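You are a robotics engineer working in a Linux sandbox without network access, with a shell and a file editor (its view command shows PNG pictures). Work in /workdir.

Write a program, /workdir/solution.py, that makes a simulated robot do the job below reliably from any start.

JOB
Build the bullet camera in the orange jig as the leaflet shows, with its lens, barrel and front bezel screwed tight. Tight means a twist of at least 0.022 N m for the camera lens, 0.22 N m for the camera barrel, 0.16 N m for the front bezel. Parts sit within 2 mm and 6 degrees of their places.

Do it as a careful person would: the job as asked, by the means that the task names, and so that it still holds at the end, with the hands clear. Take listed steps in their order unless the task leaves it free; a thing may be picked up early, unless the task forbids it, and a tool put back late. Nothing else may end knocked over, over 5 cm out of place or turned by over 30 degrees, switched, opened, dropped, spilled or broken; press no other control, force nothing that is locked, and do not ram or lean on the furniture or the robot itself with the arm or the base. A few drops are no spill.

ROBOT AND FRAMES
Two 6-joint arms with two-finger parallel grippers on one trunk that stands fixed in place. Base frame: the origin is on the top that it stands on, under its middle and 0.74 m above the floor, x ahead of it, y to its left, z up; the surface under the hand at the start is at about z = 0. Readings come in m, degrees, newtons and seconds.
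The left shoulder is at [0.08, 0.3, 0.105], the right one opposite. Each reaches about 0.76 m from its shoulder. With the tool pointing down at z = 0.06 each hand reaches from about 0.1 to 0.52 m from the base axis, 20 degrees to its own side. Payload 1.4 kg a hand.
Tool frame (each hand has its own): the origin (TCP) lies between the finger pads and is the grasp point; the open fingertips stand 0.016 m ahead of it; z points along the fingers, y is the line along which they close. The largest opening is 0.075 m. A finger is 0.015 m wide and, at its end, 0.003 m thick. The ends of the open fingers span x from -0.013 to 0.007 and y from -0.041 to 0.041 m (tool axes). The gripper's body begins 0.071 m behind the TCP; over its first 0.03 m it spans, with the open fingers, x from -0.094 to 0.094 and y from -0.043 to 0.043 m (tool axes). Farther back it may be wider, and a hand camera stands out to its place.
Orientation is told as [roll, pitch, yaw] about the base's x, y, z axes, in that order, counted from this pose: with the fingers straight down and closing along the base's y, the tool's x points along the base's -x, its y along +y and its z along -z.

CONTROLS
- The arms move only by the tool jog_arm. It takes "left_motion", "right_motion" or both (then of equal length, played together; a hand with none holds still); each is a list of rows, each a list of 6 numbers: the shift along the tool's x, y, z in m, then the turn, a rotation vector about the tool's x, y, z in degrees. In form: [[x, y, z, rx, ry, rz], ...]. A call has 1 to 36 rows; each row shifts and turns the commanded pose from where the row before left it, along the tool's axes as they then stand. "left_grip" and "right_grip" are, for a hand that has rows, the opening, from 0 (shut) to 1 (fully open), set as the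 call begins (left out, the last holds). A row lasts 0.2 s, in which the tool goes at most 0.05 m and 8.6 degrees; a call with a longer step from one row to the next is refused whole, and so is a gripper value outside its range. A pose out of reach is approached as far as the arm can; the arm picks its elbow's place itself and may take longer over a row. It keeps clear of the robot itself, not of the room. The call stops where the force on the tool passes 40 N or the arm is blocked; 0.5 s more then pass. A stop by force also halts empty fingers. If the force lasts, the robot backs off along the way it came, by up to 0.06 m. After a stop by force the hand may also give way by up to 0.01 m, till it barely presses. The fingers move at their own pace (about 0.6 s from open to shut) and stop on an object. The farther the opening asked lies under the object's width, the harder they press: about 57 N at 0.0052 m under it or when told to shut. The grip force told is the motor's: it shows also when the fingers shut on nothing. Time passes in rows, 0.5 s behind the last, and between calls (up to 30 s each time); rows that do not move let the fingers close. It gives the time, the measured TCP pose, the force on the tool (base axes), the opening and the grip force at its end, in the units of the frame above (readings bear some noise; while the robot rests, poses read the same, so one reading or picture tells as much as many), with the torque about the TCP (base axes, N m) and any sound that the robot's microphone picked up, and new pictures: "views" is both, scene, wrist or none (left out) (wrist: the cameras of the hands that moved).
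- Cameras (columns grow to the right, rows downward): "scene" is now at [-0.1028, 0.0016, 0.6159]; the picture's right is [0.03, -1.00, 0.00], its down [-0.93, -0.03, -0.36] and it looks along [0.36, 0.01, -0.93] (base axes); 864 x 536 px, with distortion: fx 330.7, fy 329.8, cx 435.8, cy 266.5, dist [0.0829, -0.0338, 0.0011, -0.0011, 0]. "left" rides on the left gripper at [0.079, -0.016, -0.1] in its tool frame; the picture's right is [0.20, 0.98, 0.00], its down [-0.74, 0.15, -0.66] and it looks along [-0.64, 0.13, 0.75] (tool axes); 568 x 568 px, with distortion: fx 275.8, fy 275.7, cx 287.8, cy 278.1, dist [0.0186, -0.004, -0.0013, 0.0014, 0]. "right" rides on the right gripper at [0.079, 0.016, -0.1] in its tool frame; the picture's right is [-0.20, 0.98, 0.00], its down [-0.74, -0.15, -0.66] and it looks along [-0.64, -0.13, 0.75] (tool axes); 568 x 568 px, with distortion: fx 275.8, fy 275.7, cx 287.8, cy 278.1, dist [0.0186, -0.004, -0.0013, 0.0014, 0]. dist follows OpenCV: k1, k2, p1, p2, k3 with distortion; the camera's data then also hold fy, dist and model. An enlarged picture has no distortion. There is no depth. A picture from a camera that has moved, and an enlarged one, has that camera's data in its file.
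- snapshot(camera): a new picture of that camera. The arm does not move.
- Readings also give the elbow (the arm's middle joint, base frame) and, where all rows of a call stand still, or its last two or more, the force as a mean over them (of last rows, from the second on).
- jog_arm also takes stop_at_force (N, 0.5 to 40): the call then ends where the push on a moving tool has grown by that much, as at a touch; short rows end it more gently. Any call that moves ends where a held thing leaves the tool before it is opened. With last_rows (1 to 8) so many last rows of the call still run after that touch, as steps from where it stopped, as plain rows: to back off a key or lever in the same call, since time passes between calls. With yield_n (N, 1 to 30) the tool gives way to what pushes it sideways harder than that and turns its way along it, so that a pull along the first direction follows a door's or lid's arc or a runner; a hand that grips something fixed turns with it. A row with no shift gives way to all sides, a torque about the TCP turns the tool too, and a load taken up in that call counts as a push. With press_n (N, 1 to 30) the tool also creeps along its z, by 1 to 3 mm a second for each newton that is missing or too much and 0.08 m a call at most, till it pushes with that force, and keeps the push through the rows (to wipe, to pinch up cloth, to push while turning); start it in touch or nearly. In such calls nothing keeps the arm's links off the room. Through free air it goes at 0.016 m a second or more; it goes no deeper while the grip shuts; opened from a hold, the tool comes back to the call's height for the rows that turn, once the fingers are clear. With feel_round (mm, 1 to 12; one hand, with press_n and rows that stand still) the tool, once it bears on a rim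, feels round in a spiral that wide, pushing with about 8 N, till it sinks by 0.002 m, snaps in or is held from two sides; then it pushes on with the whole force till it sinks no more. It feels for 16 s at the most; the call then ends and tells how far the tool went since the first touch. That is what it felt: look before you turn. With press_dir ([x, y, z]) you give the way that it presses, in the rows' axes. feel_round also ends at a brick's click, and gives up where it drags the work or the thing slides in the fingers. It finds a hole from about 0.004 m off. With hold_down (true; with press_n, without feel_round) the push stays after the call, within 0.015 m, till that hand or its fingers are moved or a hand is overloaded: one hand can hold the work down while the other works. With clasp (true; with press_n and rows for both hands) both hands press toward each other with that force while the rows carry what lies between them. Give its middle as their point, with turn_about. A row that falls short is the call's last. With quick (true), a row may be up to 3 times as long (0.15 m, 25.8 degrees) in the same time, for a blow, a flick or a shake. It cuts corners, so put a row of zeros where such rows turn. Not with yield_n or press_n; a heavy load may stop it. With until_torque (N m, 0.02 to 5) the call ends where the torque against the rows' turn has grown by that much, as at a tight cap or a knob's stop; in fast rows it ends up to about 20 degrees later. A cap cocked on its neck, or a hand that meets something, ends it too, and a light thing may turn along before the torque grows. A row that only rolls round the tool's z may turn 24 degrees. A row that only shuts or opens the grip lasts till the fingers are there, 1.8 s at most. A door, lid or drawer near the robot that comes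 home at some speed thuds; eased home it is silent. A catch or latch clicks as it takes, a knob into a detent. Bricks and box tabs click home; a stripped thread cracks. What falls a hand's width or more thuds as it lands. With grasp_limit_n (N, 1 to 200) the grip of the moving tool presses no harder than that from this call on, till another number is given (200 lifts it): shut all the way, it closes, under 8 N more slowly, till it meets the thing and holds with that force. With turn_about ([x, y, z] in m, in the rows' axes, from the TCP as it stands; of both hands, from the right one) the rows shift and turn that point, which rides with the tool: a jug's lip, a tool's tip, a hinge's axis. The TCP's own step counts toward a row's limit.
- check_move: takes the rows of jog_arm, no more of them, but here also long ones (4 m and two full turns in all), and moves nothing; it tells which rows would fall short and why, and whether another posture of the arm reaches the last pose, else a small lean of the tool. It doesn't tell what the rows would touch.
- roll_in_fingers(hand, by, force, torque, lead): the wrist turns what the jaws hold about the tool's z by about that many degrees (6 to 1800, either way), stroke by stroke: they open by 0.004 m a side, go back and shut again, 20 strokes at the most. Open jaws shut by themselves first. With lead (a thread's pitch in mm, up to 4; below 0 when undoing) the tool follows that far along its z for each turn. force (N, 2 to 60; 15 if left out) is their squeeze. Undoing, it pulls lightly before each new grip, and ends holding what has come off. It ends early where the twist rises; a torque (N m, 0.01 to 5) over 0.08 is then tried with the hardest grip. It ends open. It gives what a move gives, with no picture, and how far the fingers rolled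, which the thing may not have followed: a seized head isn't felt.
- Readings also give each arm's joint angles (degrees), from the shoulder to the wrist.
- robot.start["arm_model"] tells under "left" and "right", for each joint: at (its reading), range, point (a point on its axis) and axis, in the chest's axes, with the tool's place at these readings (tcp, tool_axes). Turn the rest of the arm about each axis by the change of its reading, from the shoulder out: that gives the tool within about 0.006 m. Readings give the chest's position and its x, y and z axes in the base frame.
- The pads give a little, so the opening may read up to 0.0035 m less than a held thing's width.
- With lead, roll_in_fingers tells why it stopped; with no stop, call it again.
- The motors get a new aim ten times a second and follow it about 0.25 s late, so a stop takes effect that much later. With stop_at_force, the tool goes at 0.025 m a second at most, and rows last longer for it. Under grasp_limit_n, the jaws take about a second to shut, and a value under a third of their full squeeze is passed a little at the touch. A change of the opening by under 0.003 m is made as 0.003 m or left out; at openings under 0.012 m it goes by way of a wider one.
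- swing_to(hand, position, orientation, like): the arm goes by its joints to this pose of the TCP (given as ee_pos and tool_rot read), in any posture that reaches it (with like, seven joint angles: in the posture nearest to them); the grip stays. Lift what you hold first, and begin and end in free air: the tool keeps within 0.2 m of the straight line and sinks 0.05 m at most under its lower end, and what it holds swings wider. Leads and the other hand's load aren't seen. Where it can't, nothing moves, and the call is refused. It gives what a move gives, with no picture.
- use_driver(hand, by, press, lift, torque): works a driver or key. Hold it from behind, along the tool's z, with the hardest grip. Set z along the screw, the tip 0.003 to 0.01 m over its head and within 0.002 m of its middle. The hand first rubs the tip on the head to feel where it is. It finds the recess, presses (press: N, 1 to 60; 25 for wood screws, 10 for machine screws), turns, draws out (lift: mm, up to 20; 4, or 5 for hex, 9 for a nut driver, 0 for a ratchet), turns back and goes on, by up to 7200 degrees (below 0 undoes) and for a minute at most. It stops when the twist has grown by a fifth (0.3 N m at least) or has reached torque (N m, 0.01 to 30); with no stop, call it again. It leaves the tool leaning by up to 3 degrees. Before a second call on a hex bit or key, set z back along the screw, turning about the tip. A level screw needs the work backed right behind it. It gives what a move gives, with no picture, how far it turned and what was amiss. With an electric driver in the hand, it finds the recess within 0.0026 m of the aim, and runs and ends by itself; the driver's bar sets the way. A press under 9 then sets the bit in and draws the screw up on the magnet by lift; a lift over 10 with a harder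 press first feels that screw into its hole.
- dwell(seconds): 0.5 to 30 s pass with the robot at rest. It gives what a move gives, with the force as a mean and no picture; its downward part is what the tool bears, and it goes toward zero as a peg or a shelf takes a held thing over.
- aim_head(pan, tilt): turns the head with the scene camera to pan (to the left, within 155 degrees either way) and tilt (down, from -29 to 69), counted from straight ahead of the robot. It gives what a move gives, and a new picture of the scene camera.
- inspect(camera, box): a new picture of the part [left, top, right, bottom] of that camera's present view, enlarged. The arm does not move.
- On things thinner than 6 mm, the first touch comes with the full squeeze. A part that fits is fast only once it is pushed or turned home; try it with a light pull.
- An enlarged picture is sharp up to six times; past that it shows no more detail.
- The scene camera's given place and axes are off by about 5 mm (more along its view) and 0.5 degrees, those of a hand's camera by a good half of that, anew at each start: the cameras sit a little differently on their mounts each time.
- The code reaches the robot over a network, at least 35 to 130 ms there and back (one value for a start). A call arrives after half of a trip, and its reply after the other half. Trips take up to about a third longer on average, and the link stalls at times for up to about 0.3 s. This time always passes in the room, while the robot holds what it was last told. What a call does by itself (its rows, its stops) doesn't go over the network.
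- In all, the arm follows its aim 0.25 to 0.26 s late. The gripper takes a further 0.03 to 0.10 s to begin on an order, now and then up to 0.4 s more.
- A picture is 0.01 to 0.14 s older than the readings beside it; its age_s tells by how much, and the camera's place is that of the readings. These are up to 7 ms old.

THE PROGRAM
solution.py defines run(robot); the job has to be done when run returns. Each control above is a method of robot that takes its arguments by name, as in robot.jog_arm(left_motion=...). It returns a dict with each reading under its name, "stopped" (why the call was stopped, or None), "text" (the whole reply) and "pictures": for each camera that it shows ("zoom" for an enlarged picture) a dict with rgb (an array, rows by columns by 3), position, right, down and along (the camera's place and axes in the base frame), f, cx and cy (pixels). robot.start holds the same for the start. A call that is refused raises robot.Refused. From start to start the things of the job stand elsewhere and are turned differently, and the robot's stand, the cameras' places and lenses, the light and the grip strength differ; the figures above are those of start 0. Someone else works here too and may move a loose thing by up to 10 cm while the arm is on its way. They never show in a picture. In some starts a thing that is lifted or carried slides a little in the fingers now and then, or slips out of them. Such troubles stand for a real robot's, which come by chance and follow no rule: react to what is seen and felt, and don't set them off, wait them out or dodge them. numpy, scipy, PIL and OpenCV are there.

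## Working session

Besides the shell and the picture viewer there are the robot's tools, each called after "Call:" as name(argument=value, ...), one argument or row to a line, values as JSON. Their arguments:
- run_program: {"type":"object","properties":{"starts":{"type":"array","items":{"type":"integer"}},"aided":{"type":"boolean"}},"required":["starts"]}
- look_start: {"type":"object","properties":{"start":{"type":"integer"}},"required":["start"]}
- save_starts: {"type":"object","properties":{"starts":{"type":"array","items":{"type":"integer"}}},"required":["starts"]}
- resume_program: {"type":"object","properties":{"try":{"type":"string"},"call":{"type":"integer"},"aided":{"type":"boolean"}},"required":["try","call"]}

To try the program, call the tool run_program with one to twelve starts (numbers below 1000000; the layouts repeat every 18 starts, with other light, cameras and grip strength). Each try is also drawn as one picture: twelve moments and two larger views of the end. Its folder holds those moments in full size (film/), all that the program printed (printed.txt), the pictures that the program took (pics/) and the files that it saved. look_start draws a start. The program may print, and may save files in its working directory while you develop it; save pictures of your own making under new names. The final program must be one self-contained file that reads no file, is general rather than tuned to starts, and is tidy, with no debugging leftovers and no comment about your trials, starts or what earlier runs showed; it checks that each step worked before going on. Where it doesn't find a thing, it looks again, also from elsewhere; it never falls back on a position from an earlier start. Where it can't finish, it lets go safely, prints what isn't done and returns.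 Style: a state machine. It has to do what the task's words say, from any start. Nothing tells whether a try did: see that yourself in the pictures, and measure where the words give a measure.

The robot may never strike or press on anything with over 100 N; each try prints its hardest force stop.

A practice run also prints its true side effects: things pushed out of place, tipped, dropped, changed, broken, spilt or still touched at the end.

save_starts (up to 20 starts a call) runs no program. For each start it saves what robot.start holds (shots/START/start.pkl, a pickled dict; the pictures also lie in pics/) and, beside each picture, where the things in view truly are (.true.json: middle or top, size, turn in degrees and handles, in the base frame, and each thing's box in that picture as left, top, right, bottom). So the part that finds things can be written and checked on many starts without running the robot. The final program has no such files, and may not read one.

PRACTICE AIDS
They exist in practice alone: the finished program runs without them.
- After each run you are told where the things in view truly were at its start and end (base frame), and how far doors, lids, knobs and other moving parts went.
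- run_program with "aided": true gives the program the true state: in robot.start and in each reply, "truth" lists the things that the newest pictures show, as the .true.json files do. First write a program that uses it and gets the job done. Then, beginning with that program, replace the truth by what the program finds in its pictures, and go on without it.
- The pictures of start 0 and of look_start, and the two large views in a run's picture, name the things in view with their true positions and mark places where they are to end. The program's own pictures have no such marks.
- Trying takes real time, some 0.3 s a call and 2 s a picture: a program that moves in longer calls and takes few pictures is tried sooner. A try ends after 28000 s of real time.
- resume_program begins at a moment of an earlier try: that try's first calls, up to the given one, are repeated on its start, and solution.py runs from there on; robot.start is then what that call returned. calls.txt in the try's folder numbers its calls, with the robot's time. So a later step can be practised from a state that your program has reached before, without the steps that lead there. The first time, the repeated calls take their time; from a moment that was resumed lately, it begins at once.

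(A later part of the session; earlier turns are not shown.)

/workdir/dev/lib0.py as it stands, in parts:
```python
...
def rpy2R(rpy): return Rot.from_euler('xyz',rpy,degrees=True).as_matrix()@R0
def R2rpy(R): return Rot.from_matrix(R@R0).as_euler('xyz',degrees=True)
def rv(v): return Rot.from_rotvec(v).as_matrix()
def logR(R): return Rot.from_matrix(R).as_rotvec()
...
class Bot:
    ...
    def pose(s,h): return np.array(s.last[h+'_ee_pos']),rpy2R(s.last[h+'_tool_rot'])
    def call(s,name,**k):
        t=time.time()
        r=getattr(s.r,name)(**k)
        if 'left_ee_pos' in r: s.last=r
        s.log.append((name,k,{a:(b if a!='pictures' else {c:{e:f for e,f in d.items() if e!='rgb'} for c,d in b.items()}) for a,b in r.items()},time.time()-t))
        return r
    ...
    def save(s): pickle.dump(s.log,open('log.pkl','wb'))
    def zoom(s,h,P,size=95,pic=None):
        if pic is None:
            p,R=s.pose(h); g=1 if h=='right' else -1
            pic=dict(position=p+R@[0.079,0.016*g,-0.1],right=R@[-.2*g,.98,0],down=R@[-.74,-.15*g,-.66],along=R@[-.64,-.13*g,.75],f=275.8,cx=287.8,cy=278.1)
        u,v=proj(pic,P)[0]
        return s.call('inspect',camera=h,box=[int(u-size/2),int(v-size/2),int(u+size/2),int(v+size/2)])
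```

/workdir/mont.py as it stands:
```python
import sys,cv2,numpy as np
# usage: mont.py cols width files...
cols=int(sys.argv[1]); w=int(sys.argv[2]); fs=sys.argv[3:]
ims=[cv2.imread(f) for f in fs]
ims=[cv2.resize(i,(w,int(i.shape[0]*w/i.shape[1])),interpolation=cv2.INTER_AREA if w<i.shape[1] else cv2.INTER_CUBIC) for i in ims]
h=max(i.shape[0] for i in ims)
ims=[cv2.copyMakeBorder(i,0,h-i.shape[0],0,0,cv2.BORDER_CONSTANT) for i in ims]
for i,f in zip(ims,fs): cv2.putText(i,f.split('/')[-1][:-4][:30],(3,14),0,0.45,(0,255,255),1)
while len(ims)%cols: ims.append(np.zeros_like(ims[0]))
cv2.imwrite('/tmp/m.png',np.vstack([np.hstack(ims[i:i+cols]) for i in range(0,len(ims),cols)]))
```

View /tmp/m.png

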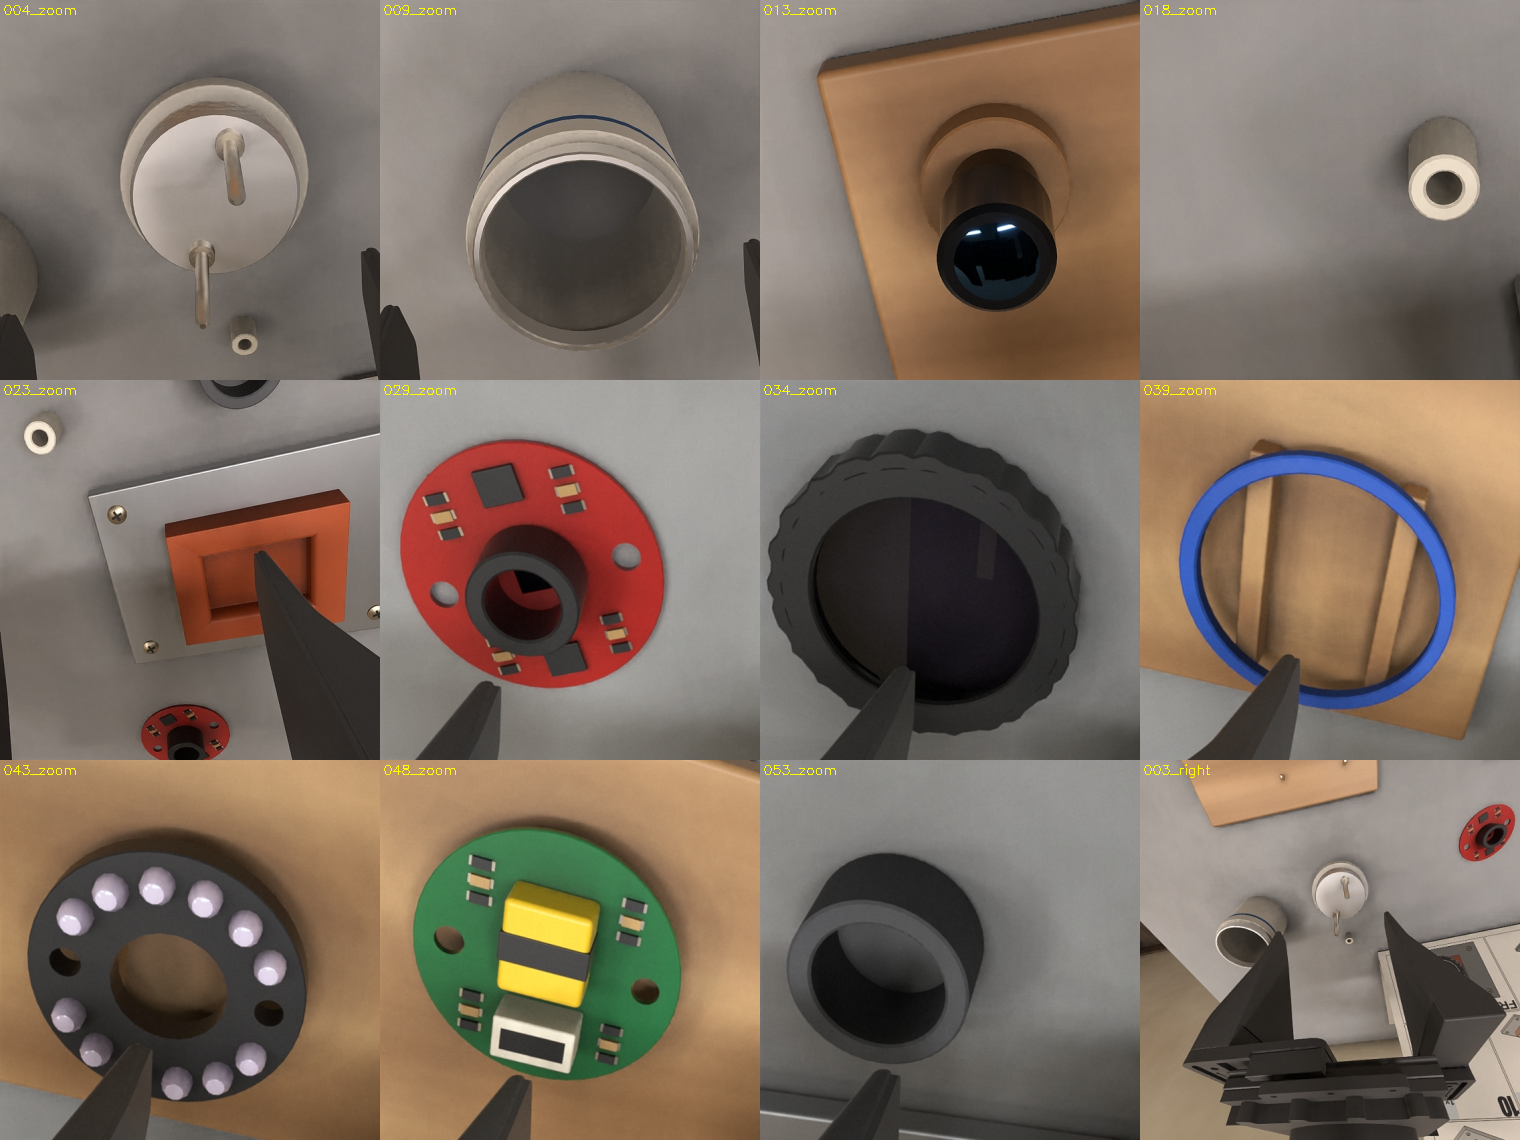

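```bash
cd /workdir; cat > t.py <<'EOF'
import sys; sys.path.insert(0,'/workdir/dev')
from lib0 import *
import json
def zero_model(m):
    P=np.array(m['point']);A=np.array(m['axis']);q=np.radians(m['at']);t=np.array(m['tcp']);R=np.array(m['tool_axes']).T
    for j in range(7):
        if j==2: continue
        a=A[j]/np.linalg.norm(A[j]);Q=rv(-a*q[j]);c=P[j].copy()
        P[j+1:]=(P[j+1:]-c)@Q.T+c;A[j+1:]=A[j+1:]@Q.T;t=Q@(t-c)+c;R=Q@R
    return P,A,t,R
for h in('left','right'):
    Z=[zero_model(pickle.load(open(f'shots/{s}/start.pkl','rb'))['arm_model'][h]) for s in range(18)]
    for k in range(4): print(h,np.mean([z[k] for z in Z],0).round(5).tolist(),np.std([z[k] for z in Z],0).max().round(5))
L=pickle.load(open('runs/004_start10/log.pkl','rb'))
for n,k,r,t in L:
    if n=='jog_arm':
        ex=[l for l in r['text'].split('\n') if not l.startswith(('left_','right_','chest','head','t:'))]
        if any('allow' not in e for e in ex): print(r['t'],ex,r['right_joint angles'],r['left_joint angles'])
print([k for k in L[1][2]])
for h in ('left','right'):
  out=[]
  for n,k,r,t in L:
    if n=='jog_arm' and h in r.get('pictures',{}):
        p=r['pictures'][h];R=rpy2R(r[h+'_tool_rot'])
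        out.append(np.r_[R.T@(p['position']-r[h+'_ee_pos']),R.T@p['right'],R.T@p['down'],R.T@p['along']])
  for s in range(18):
        r=pickle.load(open(f'shots/{s}/start.pkl','rb'))
        p=r['pictures'][h];R=rpy2R(r[h+'_tool_rot'])
        out.append(np.r_[R.T@(p['position']-r[h+'_ee_pos']),R.T@p['right'],R.T@p['down'],R.T@p['along']])
  print(np.mean(out,0).round(5).tolist(),np.std(out,0))
EOF
python3 t.py
```

```text
left [[0.06, 0.3, -0.0409], [0.08, 0.29998, 0.0], [0.08, 0.29998, 0.0], [0.08, 0.29998, 0.26404], [0.02003, 0.29996, 0.50904], [-0.01948, 0.3, 0.58303], [0.02003, 0.26469, 0.58302]] 8e-05
left [[0.0, 0.0, -1.0], [-0.0, 1.00001, 0.0], [0.0, 0.0, 0.0], [-0.0, 1.00001, 0.0], [-0.0, 1.00001, 0.0], [-1.00001, -0.0, 5e-05], [0.0, 1.00001, 2e-05]] 0.0001
left [0.06402, 0.13371, 0.58301] 6e-05
left [[1.00001, 3e-05, -0.0], [-0.0, -2e-05, -1.00001], [-3e-05, 1.00001, -2e-05]] 0.00012
right [[0.06, -0.3, -0.0409], [0.08, -0.29998, 0.0], [0.08, -0.29998, 0.0], [0.07999, -0.29998, 0.26403], [0.02001, -0.29998, 0.50903], [-0.0195, -0.3, 0.58303], [0.02001, -0.26471, 0.58303]] 7e-05
right [[0.0, 0.0, 1.0], [-1e-05, 1.00001, 0.0], [0.0, 0.0, 0.0], [-1e-05, 1.00001, 0.0], [-1e-05, 1.00001, -0.0], [1.00002, 1e-05, -2e-05], [-0.0, 1.00001, -2e-05]] 9e-05
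right [0.064, -0.13371, 0.58302] 7e-05
right [[1.00002, -3e-05, -0.0], [1e-05, -1e-05, 1.00001], [-2e-05, -1.00001, -2e-05]] 0.00012
18.0 ['right hand out of reach, approached as far as the arm can: row 3 (row 3: joint 4 at its end (1 is at the shoulder); short by 0.03 m and 0.0 degrees)', "right joints allow a turn about the tool's z of: [60.0, 0.0]"] [56.7, 35.4, 0.0, 56.6, 86.0, 89.8, 56.8] [0.3, 24.8, 0.0, 73.8, 81.2, 89.8, 0.3]
25.6 ['left hand out of reach, approached as far as the arm can: row 8 (row 8: joint 4 at its end (1 is at the shoulder); short by 0.01 m and 0.0 degrees)', "left joints allow a turn about the tool's z of: [10.0, -80.0]"] [-4.1, 8.5, 0.0, 90.3, 80.9, 90.0, -4.1] [31.7, 35.6, 0.0, 56.3, 87.6, 89.6, 31.6]
['stopped', 'text', 't', 'left_ee_pos', 'left_tool_rot', 'left_ft_force', 'left_wrist_torque', 'left_width', 'left_grip_force', 'left_joint angles', 'left_elbow', 'right_ee_pos', 'right_tool_rot', 'right_ft_force', 'right_wrist_torque', 'right_width', 'right_grip_force', 'right_joint angles', 'right_elbow', "right joints allow a turn about the tool's z of", 'chest position', 'chest axes', 'head pan, tilt', 'truth', 'pictures']
[0.07868, -0.01625, -0.09886, 0.20304, 0.97916, 0.00066, -0.7385, 0.15358, -0.65656, -0.64296, 0.13285, 0.75429] [0.0003 0.0004 0.0003 0.0008 0.0002 0.0007 0.0008 0.0008 0.0009 0.0009 0.0007 0.0008]
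[0.07868, 0.01632, -0.09991, -0.20281, 0.97921, 0.00054, -0.73834, -0.15257, -0.65694, -0.64322, -0.13361, 0.75393] [0.0003 0.0003 0.0002 0.0008 0.0002 0.0009 0.0007 0.0007 0.0008 0.0009 0.0009 0.0007]
```

View /workdir/runs/004_start10/film.png

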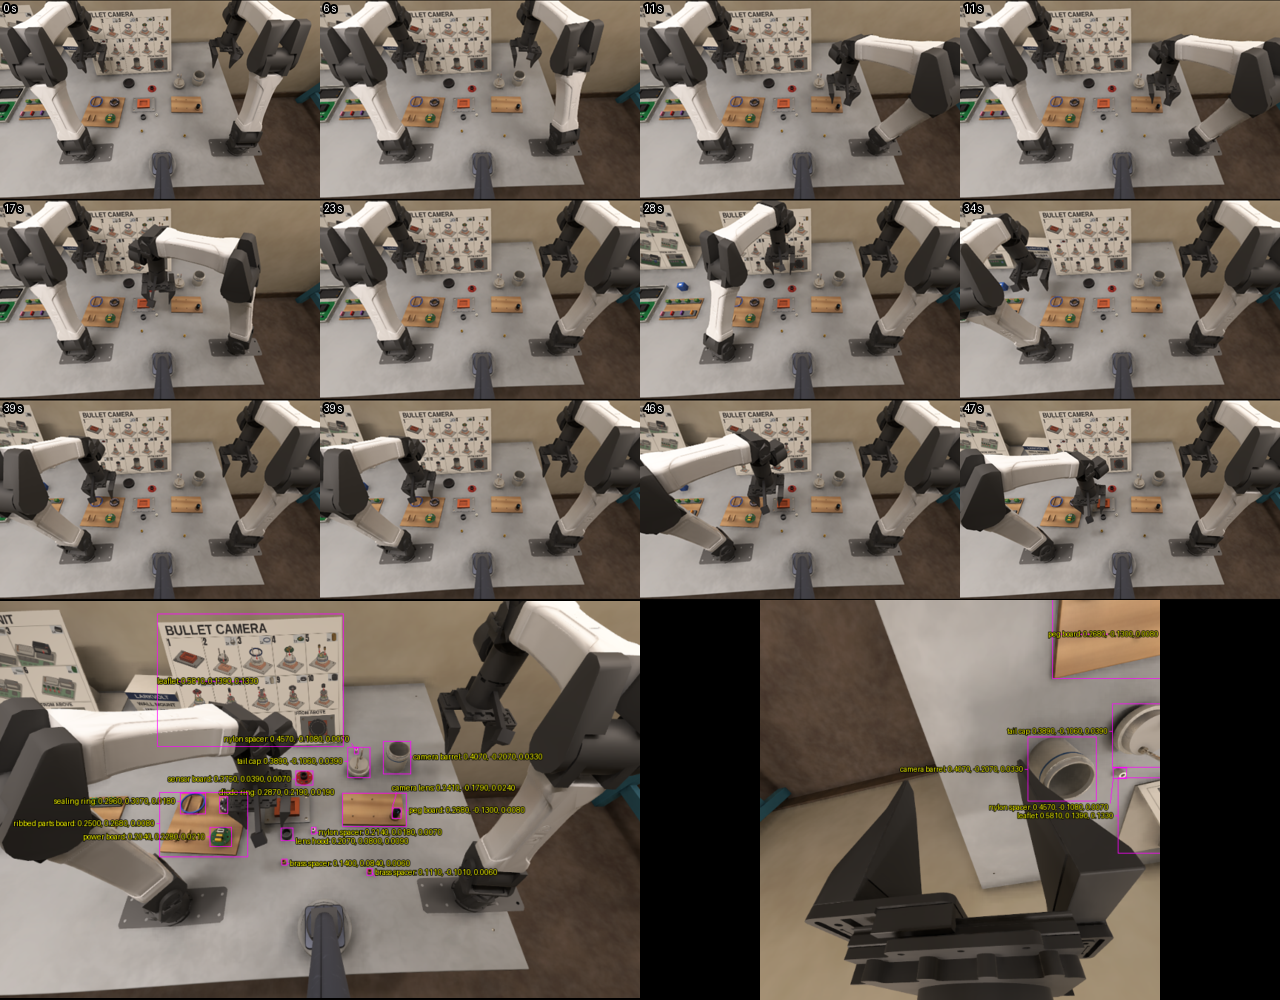

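```bash
cd /workdir; cat >> dev/lib0.py <<'EOF'

def chain(h):
    g=1 if h=='right' else -1
    P=np.array([[.06,-.3,-.0409],[.08,-.3,0],[.08,-.3,.264],[.02,-.3,.509],[-.0195,-.3,.583],[.02,-.2647,.583]])*[1,g,1]+[0,0,.105]
    A=np.array([[0,0,g],[0,1,0],[0,1,0],[0,1,0],[g,0,0],[0,1,0.]])
    if h=='right': A[5]=[0,1,0]
    return P,A,np.array([.064,-.1337*g,.688]),np.array([[1,0,0],[0,0,-g],[0,g,0.]]).T
LIM=np.radians([[-148,173],[-88,118],[2,175],[-88,88],[2,178],[-118,118]])
class Kin:
    def __init__(s,start,h):
        m=start['arm_model'][h];k=[0,1,3,4,5,6];c=np.array([0,0,.105])
        s.P=np.array(m['point'])[k]+c;s.A=np.array(m['axis'])[k];s.A/=np.linalg.norm(s.A,axis=1)[:,None];s.q0=np.radians(m['at'])[k]
        s.t=np.array(m['tcp'])+c;s.R=Rot.from_matrix(np.array(m['tool_axes']).T).as_matrix()
    def fk(s,q,jac=False):
        R=np.eye(3);t=np.zeros(3);ax=[];pt=[]
        for j in range(6):
            ax.append(R@s.A[j]);pt.append(R@s.P[j]+t)
            Q=rv(s.A[j]*(q[j]-s.q0[j]));t=t+R@(s.P[j]-Q@s.P[j]);R=R@Q
        p=R@s.t+t
        if jac:
            ax=np.array(ax);return p,R@s.R,np.vstack([np.cross(ax,p-np.array(pt)).T,ax.T]),ax,np.array(pt)
        return p,R@s.R
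    def ik(s,p,R,q=None):
        q=s.q0.copy() if q is None else q.copy()
        for i in range(60):
            a,B,J,_,_=s.fk(q,True);e=np.r_[p-a,logR(R@B.T)]
            if np.abs(e).max()<1e-6: return q
            d=np.linalg.solve(J.T@J+1e-6*np.eye(6),J.T@e);q+=d*min(1,.4/np.abs(d).max())
        return None
def qof(r,h): return np.radians(r[h+'_joint angles'])[[0,1,3,4,5,6]]
EOF
cat > t.py <<'EOF'
import sys; sys.path.insert(0,'/workdir/dev')
from lib0 import *
st=pickle.load(open('shots/10/start.pkl','rb'))
print(st['arm_model']['right'])
K=Kin(st,'right')
for pitch in (0,-5,-10,-20,-30,10):
  for z in (0.015,0.04,0.06,0.08,0.1,0.12,0.14,0.16,0.18):
    ok=[];q=None
    for r in np.arange(0.03,0.75,0.01):
        q=K.ik(np.array([.06+r,-.3,z]),rpy2R([0,pitch,0]))
        if q is not None and (q>LIM[:,0]).all() and (q<LIM[:,1]).all(): ok.append(r)
    print(f'p{pitch} z{z}:', (round(min(ok),2),round(max(ok),2),len(ok)).__repr__().replace('np.float64','') if ok else None,end=' ')
  print()
for r in (.1,.2,.3,.35,.4,.45): print(r,[np.degrees(K.ik(np.array([.06+r,-.3,z]),rpy2R([0,0,0]))).round(0)[1:4] for z in(.015,.08,.13)])
L=pickle.load(open('runs/004_start10/log.pkl','rb'))
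for n,k,r,t in L[:18]:
    if n=='jog_arm':
        p,R=K.fk(qof(r,'right'));print(((p-r['right_ee_pos'])*1e3).round(1),np.degrees(K.ik(np.array(r['right_ee_pos']),rpy2R(r['right_tool_rot']))-qof(r,'right')).round(2))
EOF
python3 t.py
```

```text
{'at': [0.2, 24.95, 0.0, 72.87, 81.82, 89.88, 0.28], 'range': [[-148.0, 173.0], [-88.0, 118.0], [0.0, 0.0], [2.0, 175.0], [-88.0, 88.0], [2.0, 178.0], [-118.0, 118.0]], 'point': [[0.06, -0.3, -0.0409], [0.08, -0.2999, 0.0], [0.08, -0.2999, 0.0], [0.1913, -0.2995, 0.2394], [0.4422, -0.2986, 0.2655], [0.4822, -0.2985, 0.1918], [0.4429, -0.2986, 0.1562]], 'axis': [[0.0, 0.0, 1.0], [-0.0035, 1.0, 0.0], [0.0, 0.0, 0.0], [-0.0035, 1.0, 0.0], [-0.0035, 1.0, 0.0], [-1.0, -0.0035, -0.0063], [0.0063, 0.0021, -1.0]], 'slides': [False, False, False, False, False, False, False], 'tcp': [0.3998, -0.2982, 0.025], 'tool_axes': [[-1.0, 0.0014, -0.0063], [0.0014, 1.0, 0.0021], [0.0063, 0.0021, -1.0]]}
p0 z0.015: ((0.03), (0.46), 44) p0 z0.04: ((0.03), (0.45), 43) p0 z0.06: ((0.03), (0.44), 42) p0 z0.08: ((0.03), (0.43), 41) p0 z0.1: ((0.04), (0.41), 38) p0 z0.12: ((0.06), (0.39), 34) p0 z0.14: ((0.09), (0.36), 28) p0 z0.16: ((0.13), (0.32), 20) p0 z0.18: ((0.22), (0.23), 2) 
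p-5 z0.015: ((0.03), (0.49), 47) p-5 z0.04: ((0.03), (0.48), 46) p-5 z0.06: ((0.03), (0.47), 45) p-5 z0.08: ((0.03), (0.45), 43) p-5 z0.1: ((0.04), (0.44), 41) p-5 z0.12: ((0.06), (0.42), 37) p-5 z0.14: ((0.08), (0.4), 33) p-5 z0.16: ((0.11), (0.37), 27) p-5 z0.18: ((0.15), (0.33), 19) 
p-10 z0.015: ((0.03), (0.51), 49) p-10 z0.04: ((0.03), (0.5), 48) p-10 z0.06: ((0.03), (0.49), 47) p-10 z0.08: ((0.03), (0.48), 46) p-10 z0.1: ((0.04), (0.47), 44) p-10 z0.12: ((0.05), (0.45), 41) p-10 z0.14: ((0.07), (0.44), 38) p-10 z0.16: ((0.09), (0.41), 33) p-10 z0.18: ((0.12), (0.38), 27) 
p-20 z0.015: ((0.03), (0.55), 53) p-20 z0.04: ((0.03), (0.54), 52) p-20 z0.06: ((0.03), (0.53), 51) p-20 z0.08: ((0.03), (0.52), 50) p-20 z0.1: ((0.04), (0.52), 49) p-20 z0.12: ((0.05), (0.5), 46) p-20 z0.14: ((0.06), (0.49), 44) p-20 z0.16: ((0.07), (0.48), 42) p-20 z0.18: ((0.09), (0.46), 38) 
p-30 z0.015: ((0.06), (0.59), 54) p-30 z0.04: ((0.04), (0.59), 56) p-30 z0.06: ((0.03), (0.58), 56) p-30 z0.08: ((0.03), (0.57), 55) p-30 z0.1: ((0.04), (0.56), 53) p-30 z0.12: ((0.04), (0.55), 52) p-30 z0.14: ((0.05), (0.54), 50) p-30 z0.16: ((0.06), (0.53), 48) p-30 z0.18: ((0.07), (0.51), 45) 
p10 z0.015: ((0.03), (0.41), 39) p10 z0.04: ((0.03), (0.4), 38) p10 z0.06: ((0.03), (0.38), 36) p10 z0.08: ((0.03), (0.36), 34) p10 z0.1: ((0.04), (0.33), 30) p10 z0.12: ((0.07), (0.3), 24) p10 z0.14: ((0.13), (0.25), 13) p10 z0.16: None p10 z0.18: None 
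0.1 [array([-25., 149.,  56.]), array([-29., 136.,  73.]), array([-29., 125.,  84.])]
0.2 [array([ -0., 131.,  49.]), array([ -5., 120.,  65.]), array([ -6., 109.,  77.])]
0.3 [array([ 20., 106.,  54.]), array([16., 96., 68.]), array([16., 85., 79.])]
0.35 [array([30., 91., 58.]), array([28., 80., 72.]), array([28., 69., 84.])]
0.4 [array([42., 73., 66.]), array([41., 60., 80.]), array([44., 43., 94.])]AttributeError: 'NoneType' object has no attribute 'degrees'

The above exception was the direct cause of the following exception:

Traceback (most recent call last):
  File "/workdir/t.py", line 14, in <module>
    for r in (.1,.2,.3,.35,.4,.45): print(r,[np.degrees(K.ik(np.array([.06+r,-.3,z]),rpy2R([0,0,0]))).round(0)[1:4] for z in(.015,.08,.13)])
                                             ~~~~~~~~~~^^^^^^^^^^^^^^^^^^^^^^^^^^^^^^^^^^^^^^^^^^^^^^
TypeError: loop of ufunc does not support argument 0 of type NoneType which has no callable degrees method
```

```bash
cd /workdir; cat >> dev/lib0.py <<'EOF'
class Bot2(Bot):
    def __init__(s,robot):
        super().__init__(robot); s.K={h:Kin(robot.start,h) for h in('left','right')}
        s.qc={h:s.K[h].q0.copy() for h in s.K}; s.f=open('log.txt','w')
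    def p(s,*a): print(*a,file=s.f,flush=True)
    def sync(s,h,p,rpy):
        r=s.call('swing_to',hand=h,position=list(p),orientation=list(rpy))
        s.qc[h]=s.K[h].ik(np.array(p),rpy2R(rpy)); s.p('sync',np.degrees(s.q(h)-s.qc[h]).round(2),r['t'])
    def q(s,h): return s.K[h].ik(*s.pose(h),qof(s.last,h))
    def ok(s,q,m=1): return q is not None and (q>LIM[:,0]+np.radians(m)).all() and (q<LIM[:,1]-np.radians(m)).all()
    def moveq(s,h,q,step=0.03,astep=7,grip=None,hold=0,n=1,**k):
        K=s.K[h];q0=s.qc[h]
        while True:
            T=[K.fk(q0+(q-q0)*i/n) for i in range(n+1)]
            rows=np.array([np.r_[a[1].T@(b[0]-a[0]),np.degrees(logR(a[1].T@b[1]))] for a,b in zip(T,T[1:])])
            if np.linalg.norm(rows[:,:3],axis=1).max()<step and np.linalg.norm(rows[:,3:],axis=1).max()<astep: break
            n+=1
        rows=rows.tolist()+[[0]*6]*hold
        if grip is not None: k[h+'_grip']=grip
        for i in range(0,len(rows),36):
            r=s.call('jog_arm',**{h+'_motion':rows[i:i+36]},**k)
        s.qc[h]=q.copy(); s.log[-1][2]['qc']={a:b.copy() for a,b in s.qc.items()}
        ex=[l for l in r['text'].split('\n') if not l.startswith(('left_','right_','chest','head','t:')) and 'allow' not in l]
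        s.p(h[0],'dq',np.degrees(q-q0).round(1),'err',np.degrees(s.q(h)-q).round(2),'F',r[h+'_ft_force'],r[h+'_wrist_torque'],'w',r[h+'_width'],r['stopped'] or '','t',r['t'],ex or '')
        return r
    def go(s,h,p,R,**k):
        q=s.K[h].ik(np.array(p,float),R)
        if not s.ok(q): s.p('unreachable',p,R2rpy(R)); return None
        return s.moveq(h,q,**k)
    def pic(s,h,box):
        r=s.call('inspect',camera=h,box=box); s.log[-1][2]['last']={k:v for k,v in s.last.items() if k not in('pictures','truth')}
        return r
EOF
cat > solution.py <<'EOF'
import sys; sys.path.insert(0,'/workdir/dev')
from lib0 import *
def run(robot):
    b=Bot2(robot)
    T=robot.start['truth']
    get=lambda n:np.array([t for t in T if t['name']==n][0]['centre'])
    b.sync('left',[.25,.45,.14],[0,0,30]); b.sync('right',[.25,-.45,.14],[0,0,-30])
    pic=b.call('aim_head',pan=0,tilt=58)['pictures']['scene']
    for t in T[:13]+[dict(centre=[.27,.075,.02])]: b.zoom('scene',t['centre'],88,pic)
    for P in ([.3,.2,0],[.3,0,0],[.3,-.15,0]): b.zoom('scene',P,200,pic)
    # side views
    for h,n,size,off,pitch,yaw in [('right','tail cap',150,[-.03,0,.07],-35,20),('right','camera barrel',150,[-.03,0,.075],-35,10),('right','sensor board',95,[-.0,0,.055],-35,40),('left','front bezel',120,[0,0,.06],-35,-20),('left','diode ring',95,[0,0,.07],-30,-20),('left','sealing ring',120,[0,0,.07],-30,0),('left','power board',95,[0,0,.07],-25,-20),('left','lens hood',95,[0,0,.055],-35,-50),('left','jig',200,[0,0,.07],-35,-30)]:
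        P=get(n) if n!='jig' else np.array([.27,.075,.02])
        p=np.r_[P[:2],0]+off; R=rpy2R([0,pitch,yaw])
        if n=='front bezel': b.go('right',[.25,-.45,.14],rpy2R([0,0,-30]))
        if b.go(h,[*p[:2],.13],R) is None: continue
        if b.go(h,p,R,hold=2):
            b.call('snapshot',camera=h); b.zoom(h,P,size)
        b.go(h,[*p[:2],.13],R)
    b.save()
    rng=np.random.default_rng(0)
    for h in ('left','right'):
        g=1 if h=='left' else -1
        n=0
        while n<32:
            p=np.array([rng.uniform(.2,.42),rng.uniform(0,.3) if g>0 else rng.uniform(-.2,.1),rng.uniform(.07,.14) if g>0 else rng.uniform(.115,.15)])
            R=rpy2R([rng.uniform(-12,12),rng.uniform(-15,10),rng.uniform(-150,150)])
            q=b.K[h].ik(p,R)
            if not b.ok(q,4): continue
            n+=1
            b.moveq(h,q,hold=2); b.pic(h,[100,0,470,300])
            if n%4==0:
                d=np.radians(2)*rng.choice([-1,1],6)
                for s in (1,-1):
                    b.moveq(h,q+s*d,n=2); b.moveq(h,q,n=3,hold=2); b.pic(h,[100,0,470,300])
        b.go(h,[.25,.45*g,.14],rpy2R([0,0,30*g]))
    b.save()
EOF
```

```text
(no output)
```

Call:
run_program(
  starts=[10],
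  aided=true,
)

```text
start 10: the program ran to its end; ended at 385 s after 292 calls; force stops 0; side effects: none; picture: runs/005_start10/film.png
truly, at the start (base frame, m): tail cap middle [0.389, -0.106, 0.039], turned -26.0 degrees; sealing ring middle [0.296, 0.307, 0.018], turned -96.0 degrees; power board middle [0.204, 0.228, 0.021], turned -96.0 degrees; sensor board middle [0.375, 0.039, 0.007], turned -68.0 degrees; diode ring middle [0.287, 0.219, 0.019], turned -96.0 degrees; lens hood middle [0.207, 0.08, 0.009], turned 81.0 degrees; brass spacer middle [0.111, -0.101, 0.006], turned 99.0 degrees; nylon spacer middle [0.214, 0.018, 0.007], turned -37.0 degrees; brass spacer middle [0.14, 0.084, 0.006], turned -100.0 degrees; nylon spacer middle [0.457, -0.108, 0.007], turned 22.0 degrees; camera lens middle [0.241, -0.179, 0.024], turned 87.0 degrees; camera barrel middle [0.407, -0.207, 0.033], turned 78.0 degrees; front bezel middle [0.413, 0.163, 0.007], turned -17.0 degrees; ribbed parts board middle [0.25, 0.268, 0.008], turned -96.0 degrees; leaflet middle [0.581, 0.139, 0.133], turned -88.0 degrees; peg board middle [0.268, -0.13, 0.008], turned -93.0 degrees
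truly, at the end (base frame, m): tail cap middle [0.389, -0.106, 0.039], turned -26.0 degrees; sealing ring middle [0.296, 0.307, 0.018], turned -96.0 degrees; power board middle [0.204, 0.228, 0.021], turned -96.0 degrees; sensor board middle [0.375, 0.039, 0.007], turned -68.0 degrees; diode ring middle [0.287, 0.219, 0.019], turned -96.0 degrees; lens hood middle [0.207, 0.08, 0.009], turned 81.0 degrees; brass spacer middle [0.111, -0.101, 0.006], turned 99.0 degrees; nylon spacer middle [0.214, 0.018, 0.007], turned -37.0 degrees; brass spacer middle [0.14, 0.084, 0.006], turned -100.0 degrees; nylon spacer middle [0.457, -0.108, 0.007], turned 22.0 degrees; camera lens middle [0.241, -0.179, 0.024], turned 87.0 degrees; camera barrel middle [0.407, -0.207, 0.033], turned 78.0 degrees; front bezel middle [0.413, 0.163, 0.007], turned -17.0 degrees; output plug middle [0.31, 0.492, 0.019], turned -90.0 degrees; orange fuse middle [0.246, 0.492, 0.017], turned -90.0 degrees; output plug middle [0.31, 0.534, 0.019], turned -90.0 degrees
```

```bash
cd /workdir; cut -c1-175 runs/005_start10/log.txt | sed -n '1,4p;34,52p'; grep -c . runs/005_start10/log.txt; grep -E "unreach|hand" runs/005_start10/log.txt | cut -c1-400| head; ls runs/005_start10/pics/*zoom.png | head -27 | tail -10 | tr '\n' ' '; python3 mont.py 3 500 $(ls runs/005_start10/pics/*zoom.png | head -26 | tail -9)
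```

```text
sync [ 0.21  0.25 -0.14 -0.05  0.31  0.11] 1.2
sync [ 0.1   0.12 -0.05  0.19  0.33 -0.1 ] 2.5
r dq [ 72.6  -6.1  12.3 -40.3   8.8  19.8] err [-0.06 -0.05  0.08  0.16 -0.08 -0.02] F [2.7, 0.7, 2.8] [-0.08, 0.06, 0.03] w 0.075  t 9.8 
r dq [  0.    2.5  11.5 -14.   -0.    0. ] err [-0.07 -0.32 -0.35  0.77 -0.01  0.04] F [-0.8, 0.2, 0.9] [0.0, 0.02, -0.01] w 0.075  t 11.4 
l dq [ 22.7  19.3 -15.7   0.9  14.7 114.6] err [-0.07  0.62 -6.58  5.92 -0.21 -0.17] F [-2.1, 1.9, -0.9] [-0.05, -0.04, -0.02] w 0.075  t 71.0 
l dq [-2. -2. -2.  2. -2.  2.] err [-0.13  0.53 -6.07  5.23  0.08 -0.29] F [3.0, -1.9, 1.0] [0.01, -0.02, -0.09] w 0.075  t 72.1 
l dq [ 2.  2.  2. -2.  2. -2.] err [-0.03  0.01 -6.16  5.96 -0.13  0.26] F [-0.1, -0.1, 1.5] [0.0, 0.02, 0.01] w 0.075  t 73.7 
l dq [ 2.  2.  2. -2.  2. -2.] err [ 0.03 -0.08 -5.94  5.94 -0.24  0.19] F [4.1, -2.9, 1.9] [0.06, 0.0, 0.09] w 0.075  t 75.0 
l dq [-2. -2. -2.  2. -2.  2.] err [-0.1   0.34 -6.08  5.78  0.15 -0.32] F [1.1, -1.2, -0.7] [0.01, -0.01, -0.01] w 0.075  t 76.5 
l dq [-27.  -39.3  46.6 -24.1 -16.9 -80.2] err [-0.83  0.23 -6.2   6.16 -0.05 -0.52] F [1.0, -0.1, 1.5] [0.04, 0.02, 0.0] w 0.075  t 79.5 
l dq [ 30.3  45.6 -50.9  17.4  -4.9 -78. ] err [ 0.13  0.49 -6.68  6.04  0.04  0.43] F [-3.1, 1.9, -0.8] [-0.03, -0.02, -0.01] w 0.075  t 83.8 
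l dq [-13.4 -30.6  27.5   9.2   5.2 109.4] err [ 1.3   3.25 -8.85  4.77 -0.67 -9.13] F [1.7, -1.8, 1.1] [-0.03, 0.0, -0.02] w 0.075  t 88.0 ['left hand out of reach, approache
l dq [-6.1  3.4 -2.6 -9.8  1.4 57.6] err [ 2.19  3.56 -9.    4.55 -1.98 -7.98] F [-2.2, 0.1, -1.2] [-0.03, 0.0, 0.0] w 0.075  t 91.1 
l dq [ 2.  2. -2. -2. -2.  2.] err [ 2.51  3.31 -9.01  5.08 -2.1  -7.63] F [-3.2, 1.8, -0.9] [0.05, -0.03, -0.08] w 0.075  t 92.3 
l dq [-2. -2.  2.  2.  2. -2.] err [ 2.22  3.66 -8.93  4.4  -2.07 -7.84] F [1.9, -1.9, 1.8] [-0.01, -0.02, 0.02] w 0.075  t 93.9 
l dq [-2. -2.  2.  2.  2. -2.] err [ 2.42  3.96 -9.26  4.08 -1.88 -7.56] F [2.0, -2.5, 0.8] [-0.04, 0.01, 0.06] w 0.075  t 95.0 
l dq [ 2.  2. -2. -2. -2.  2.] err [ 2.05  3.69 -9.16  4.81 -2.03 -8.14] F [-1.6, 1.5, -1.2] [0.03, 0.0, -0.03] w 0.075  t 96.6 
l dq [  -2.1  -28.4   19.8    1.8    4.4 -145.7] err [ -2.3    5.04  -7.32   1.32  -3.77 -11.84] F [2.8, -0.2, 2.2] [-0.02, 0.02, 0.0] w 0.075  t 102.0 
l dq [ 24.8  27.6 -23.5  -3.6  -4.6  27.8] err [ 1.29  0.24 -5.84  4.29 -2.39 -8.6 ] F [-2.0, 1.5, -2.3] [0.02, -0.04, 0.05] w 0.075  t 104.5 
l dq [-12.5  33.  -29.   -0.1   0.5  81. ] err [  4.58   3.   -11.6    6.98  -1.88  -5.66] F [-4.3, 1.0, -2.8] [-0.05, -0.01, 0.0] w 0.075  t 108.5 
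l dq [-14.9 -11.2  15.2   1.5  -2.3   6.7] err [  4.5    4.54 -11.7    6.31  -1.5   -5.91] F [0.8, 0.9, 0.0] [0.03, -0.03, 0.0] w 0.075  t 110.4 
l dq [ 2.  2.  2. -2. -2.  2.] err [  4.62   3.89 -11.86   7.44  -1.38  -5.72] F [-0.4, 0.4, 1.3] [0.01, -0.01, -0.04] w 0.075  t 111.5 
l dq [-2. -2. -2.  2.  2. -2.] err [  4.35   4.95 -12.61   7.06  -2.07  -5.74] F [1.4, -0.7, -0.7] [-0.04, 0.01, 0.05] w 0.075  t 113.2 
160
l dq [ -0.   -1.8  14.3 -12.5   0.   -0. ] err [ 0.06  0.84 -6.23  5.3   0.08  0.14] F [0.3, -1.2, 0.9] [0.03, 0.03, 0.02] w 0.075  t 46.4 ["left hand out of reach, approached as far as the arm can: row 2 (row 2: the arm would meet the robot's body; short by 0.006 m and 0.0 degrees)"]
l dq [-13.4 -30.6  27.5   9.2   5.2 109.4] err [ 1.3   3.25 -8.85  4.77 -0.67 -9.13] F [1.7, -1.8, 1.1] [-0.03, 0.0, -0.02] w 0.075  t 88.0 ['left hand out of reach, approached as far as the arm can: row 17 (row 17: joint 4 at its end (1 is at the shoulder); short by 0.005 m and 3.0 degrees)']
l dq [  1.1  62.4 -64.8  13.3  -0.5 -69.4] err [ 4.53 -0.7  -6.93  3.98 -1.28 -2.26] F [-5.2, 4.0, -2.3] [-0.02, -0.01, -0.04] w 0.075  t 219.1 ['left hand out of reach, approached as far as the arm can: row 11 (row 11: joint 4 at its end (1 is at the shoulder); short by 0.01 m and 3.0 degrees)']
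l dq [-2.  2.  2.  2. -2.  2.] err [ 5.37 -2.83 -6.2   2.15  0.05 -4.01] F [0.2, 1.1, 2.0] [0.03, -0.02, -0.01] w 0.075  t 223.0 ['left hand out of reach, approached as far as the arm can: row 2 (row 2: joint 4 at its end (1 is at the shoulder); short by 0.011 m and 4.0 degrees)']
runs/005_start10/pics/025_zoom.png runs/005_start10/pics/031_zoom.png runs/005_start10/pics/037_zoom.png runs/005_start10/pics/045_zoom.png runs/005_start10/pics/050_zoom.png runs/005_start10/pics/056_zoom.png runs/005_start10/pics/062_zoom.png runs/005_start10/pics/068_zoom.png runs/005_start10/pics/073_zoom.png runs/005_start10/pics/077_zoom.png 
```

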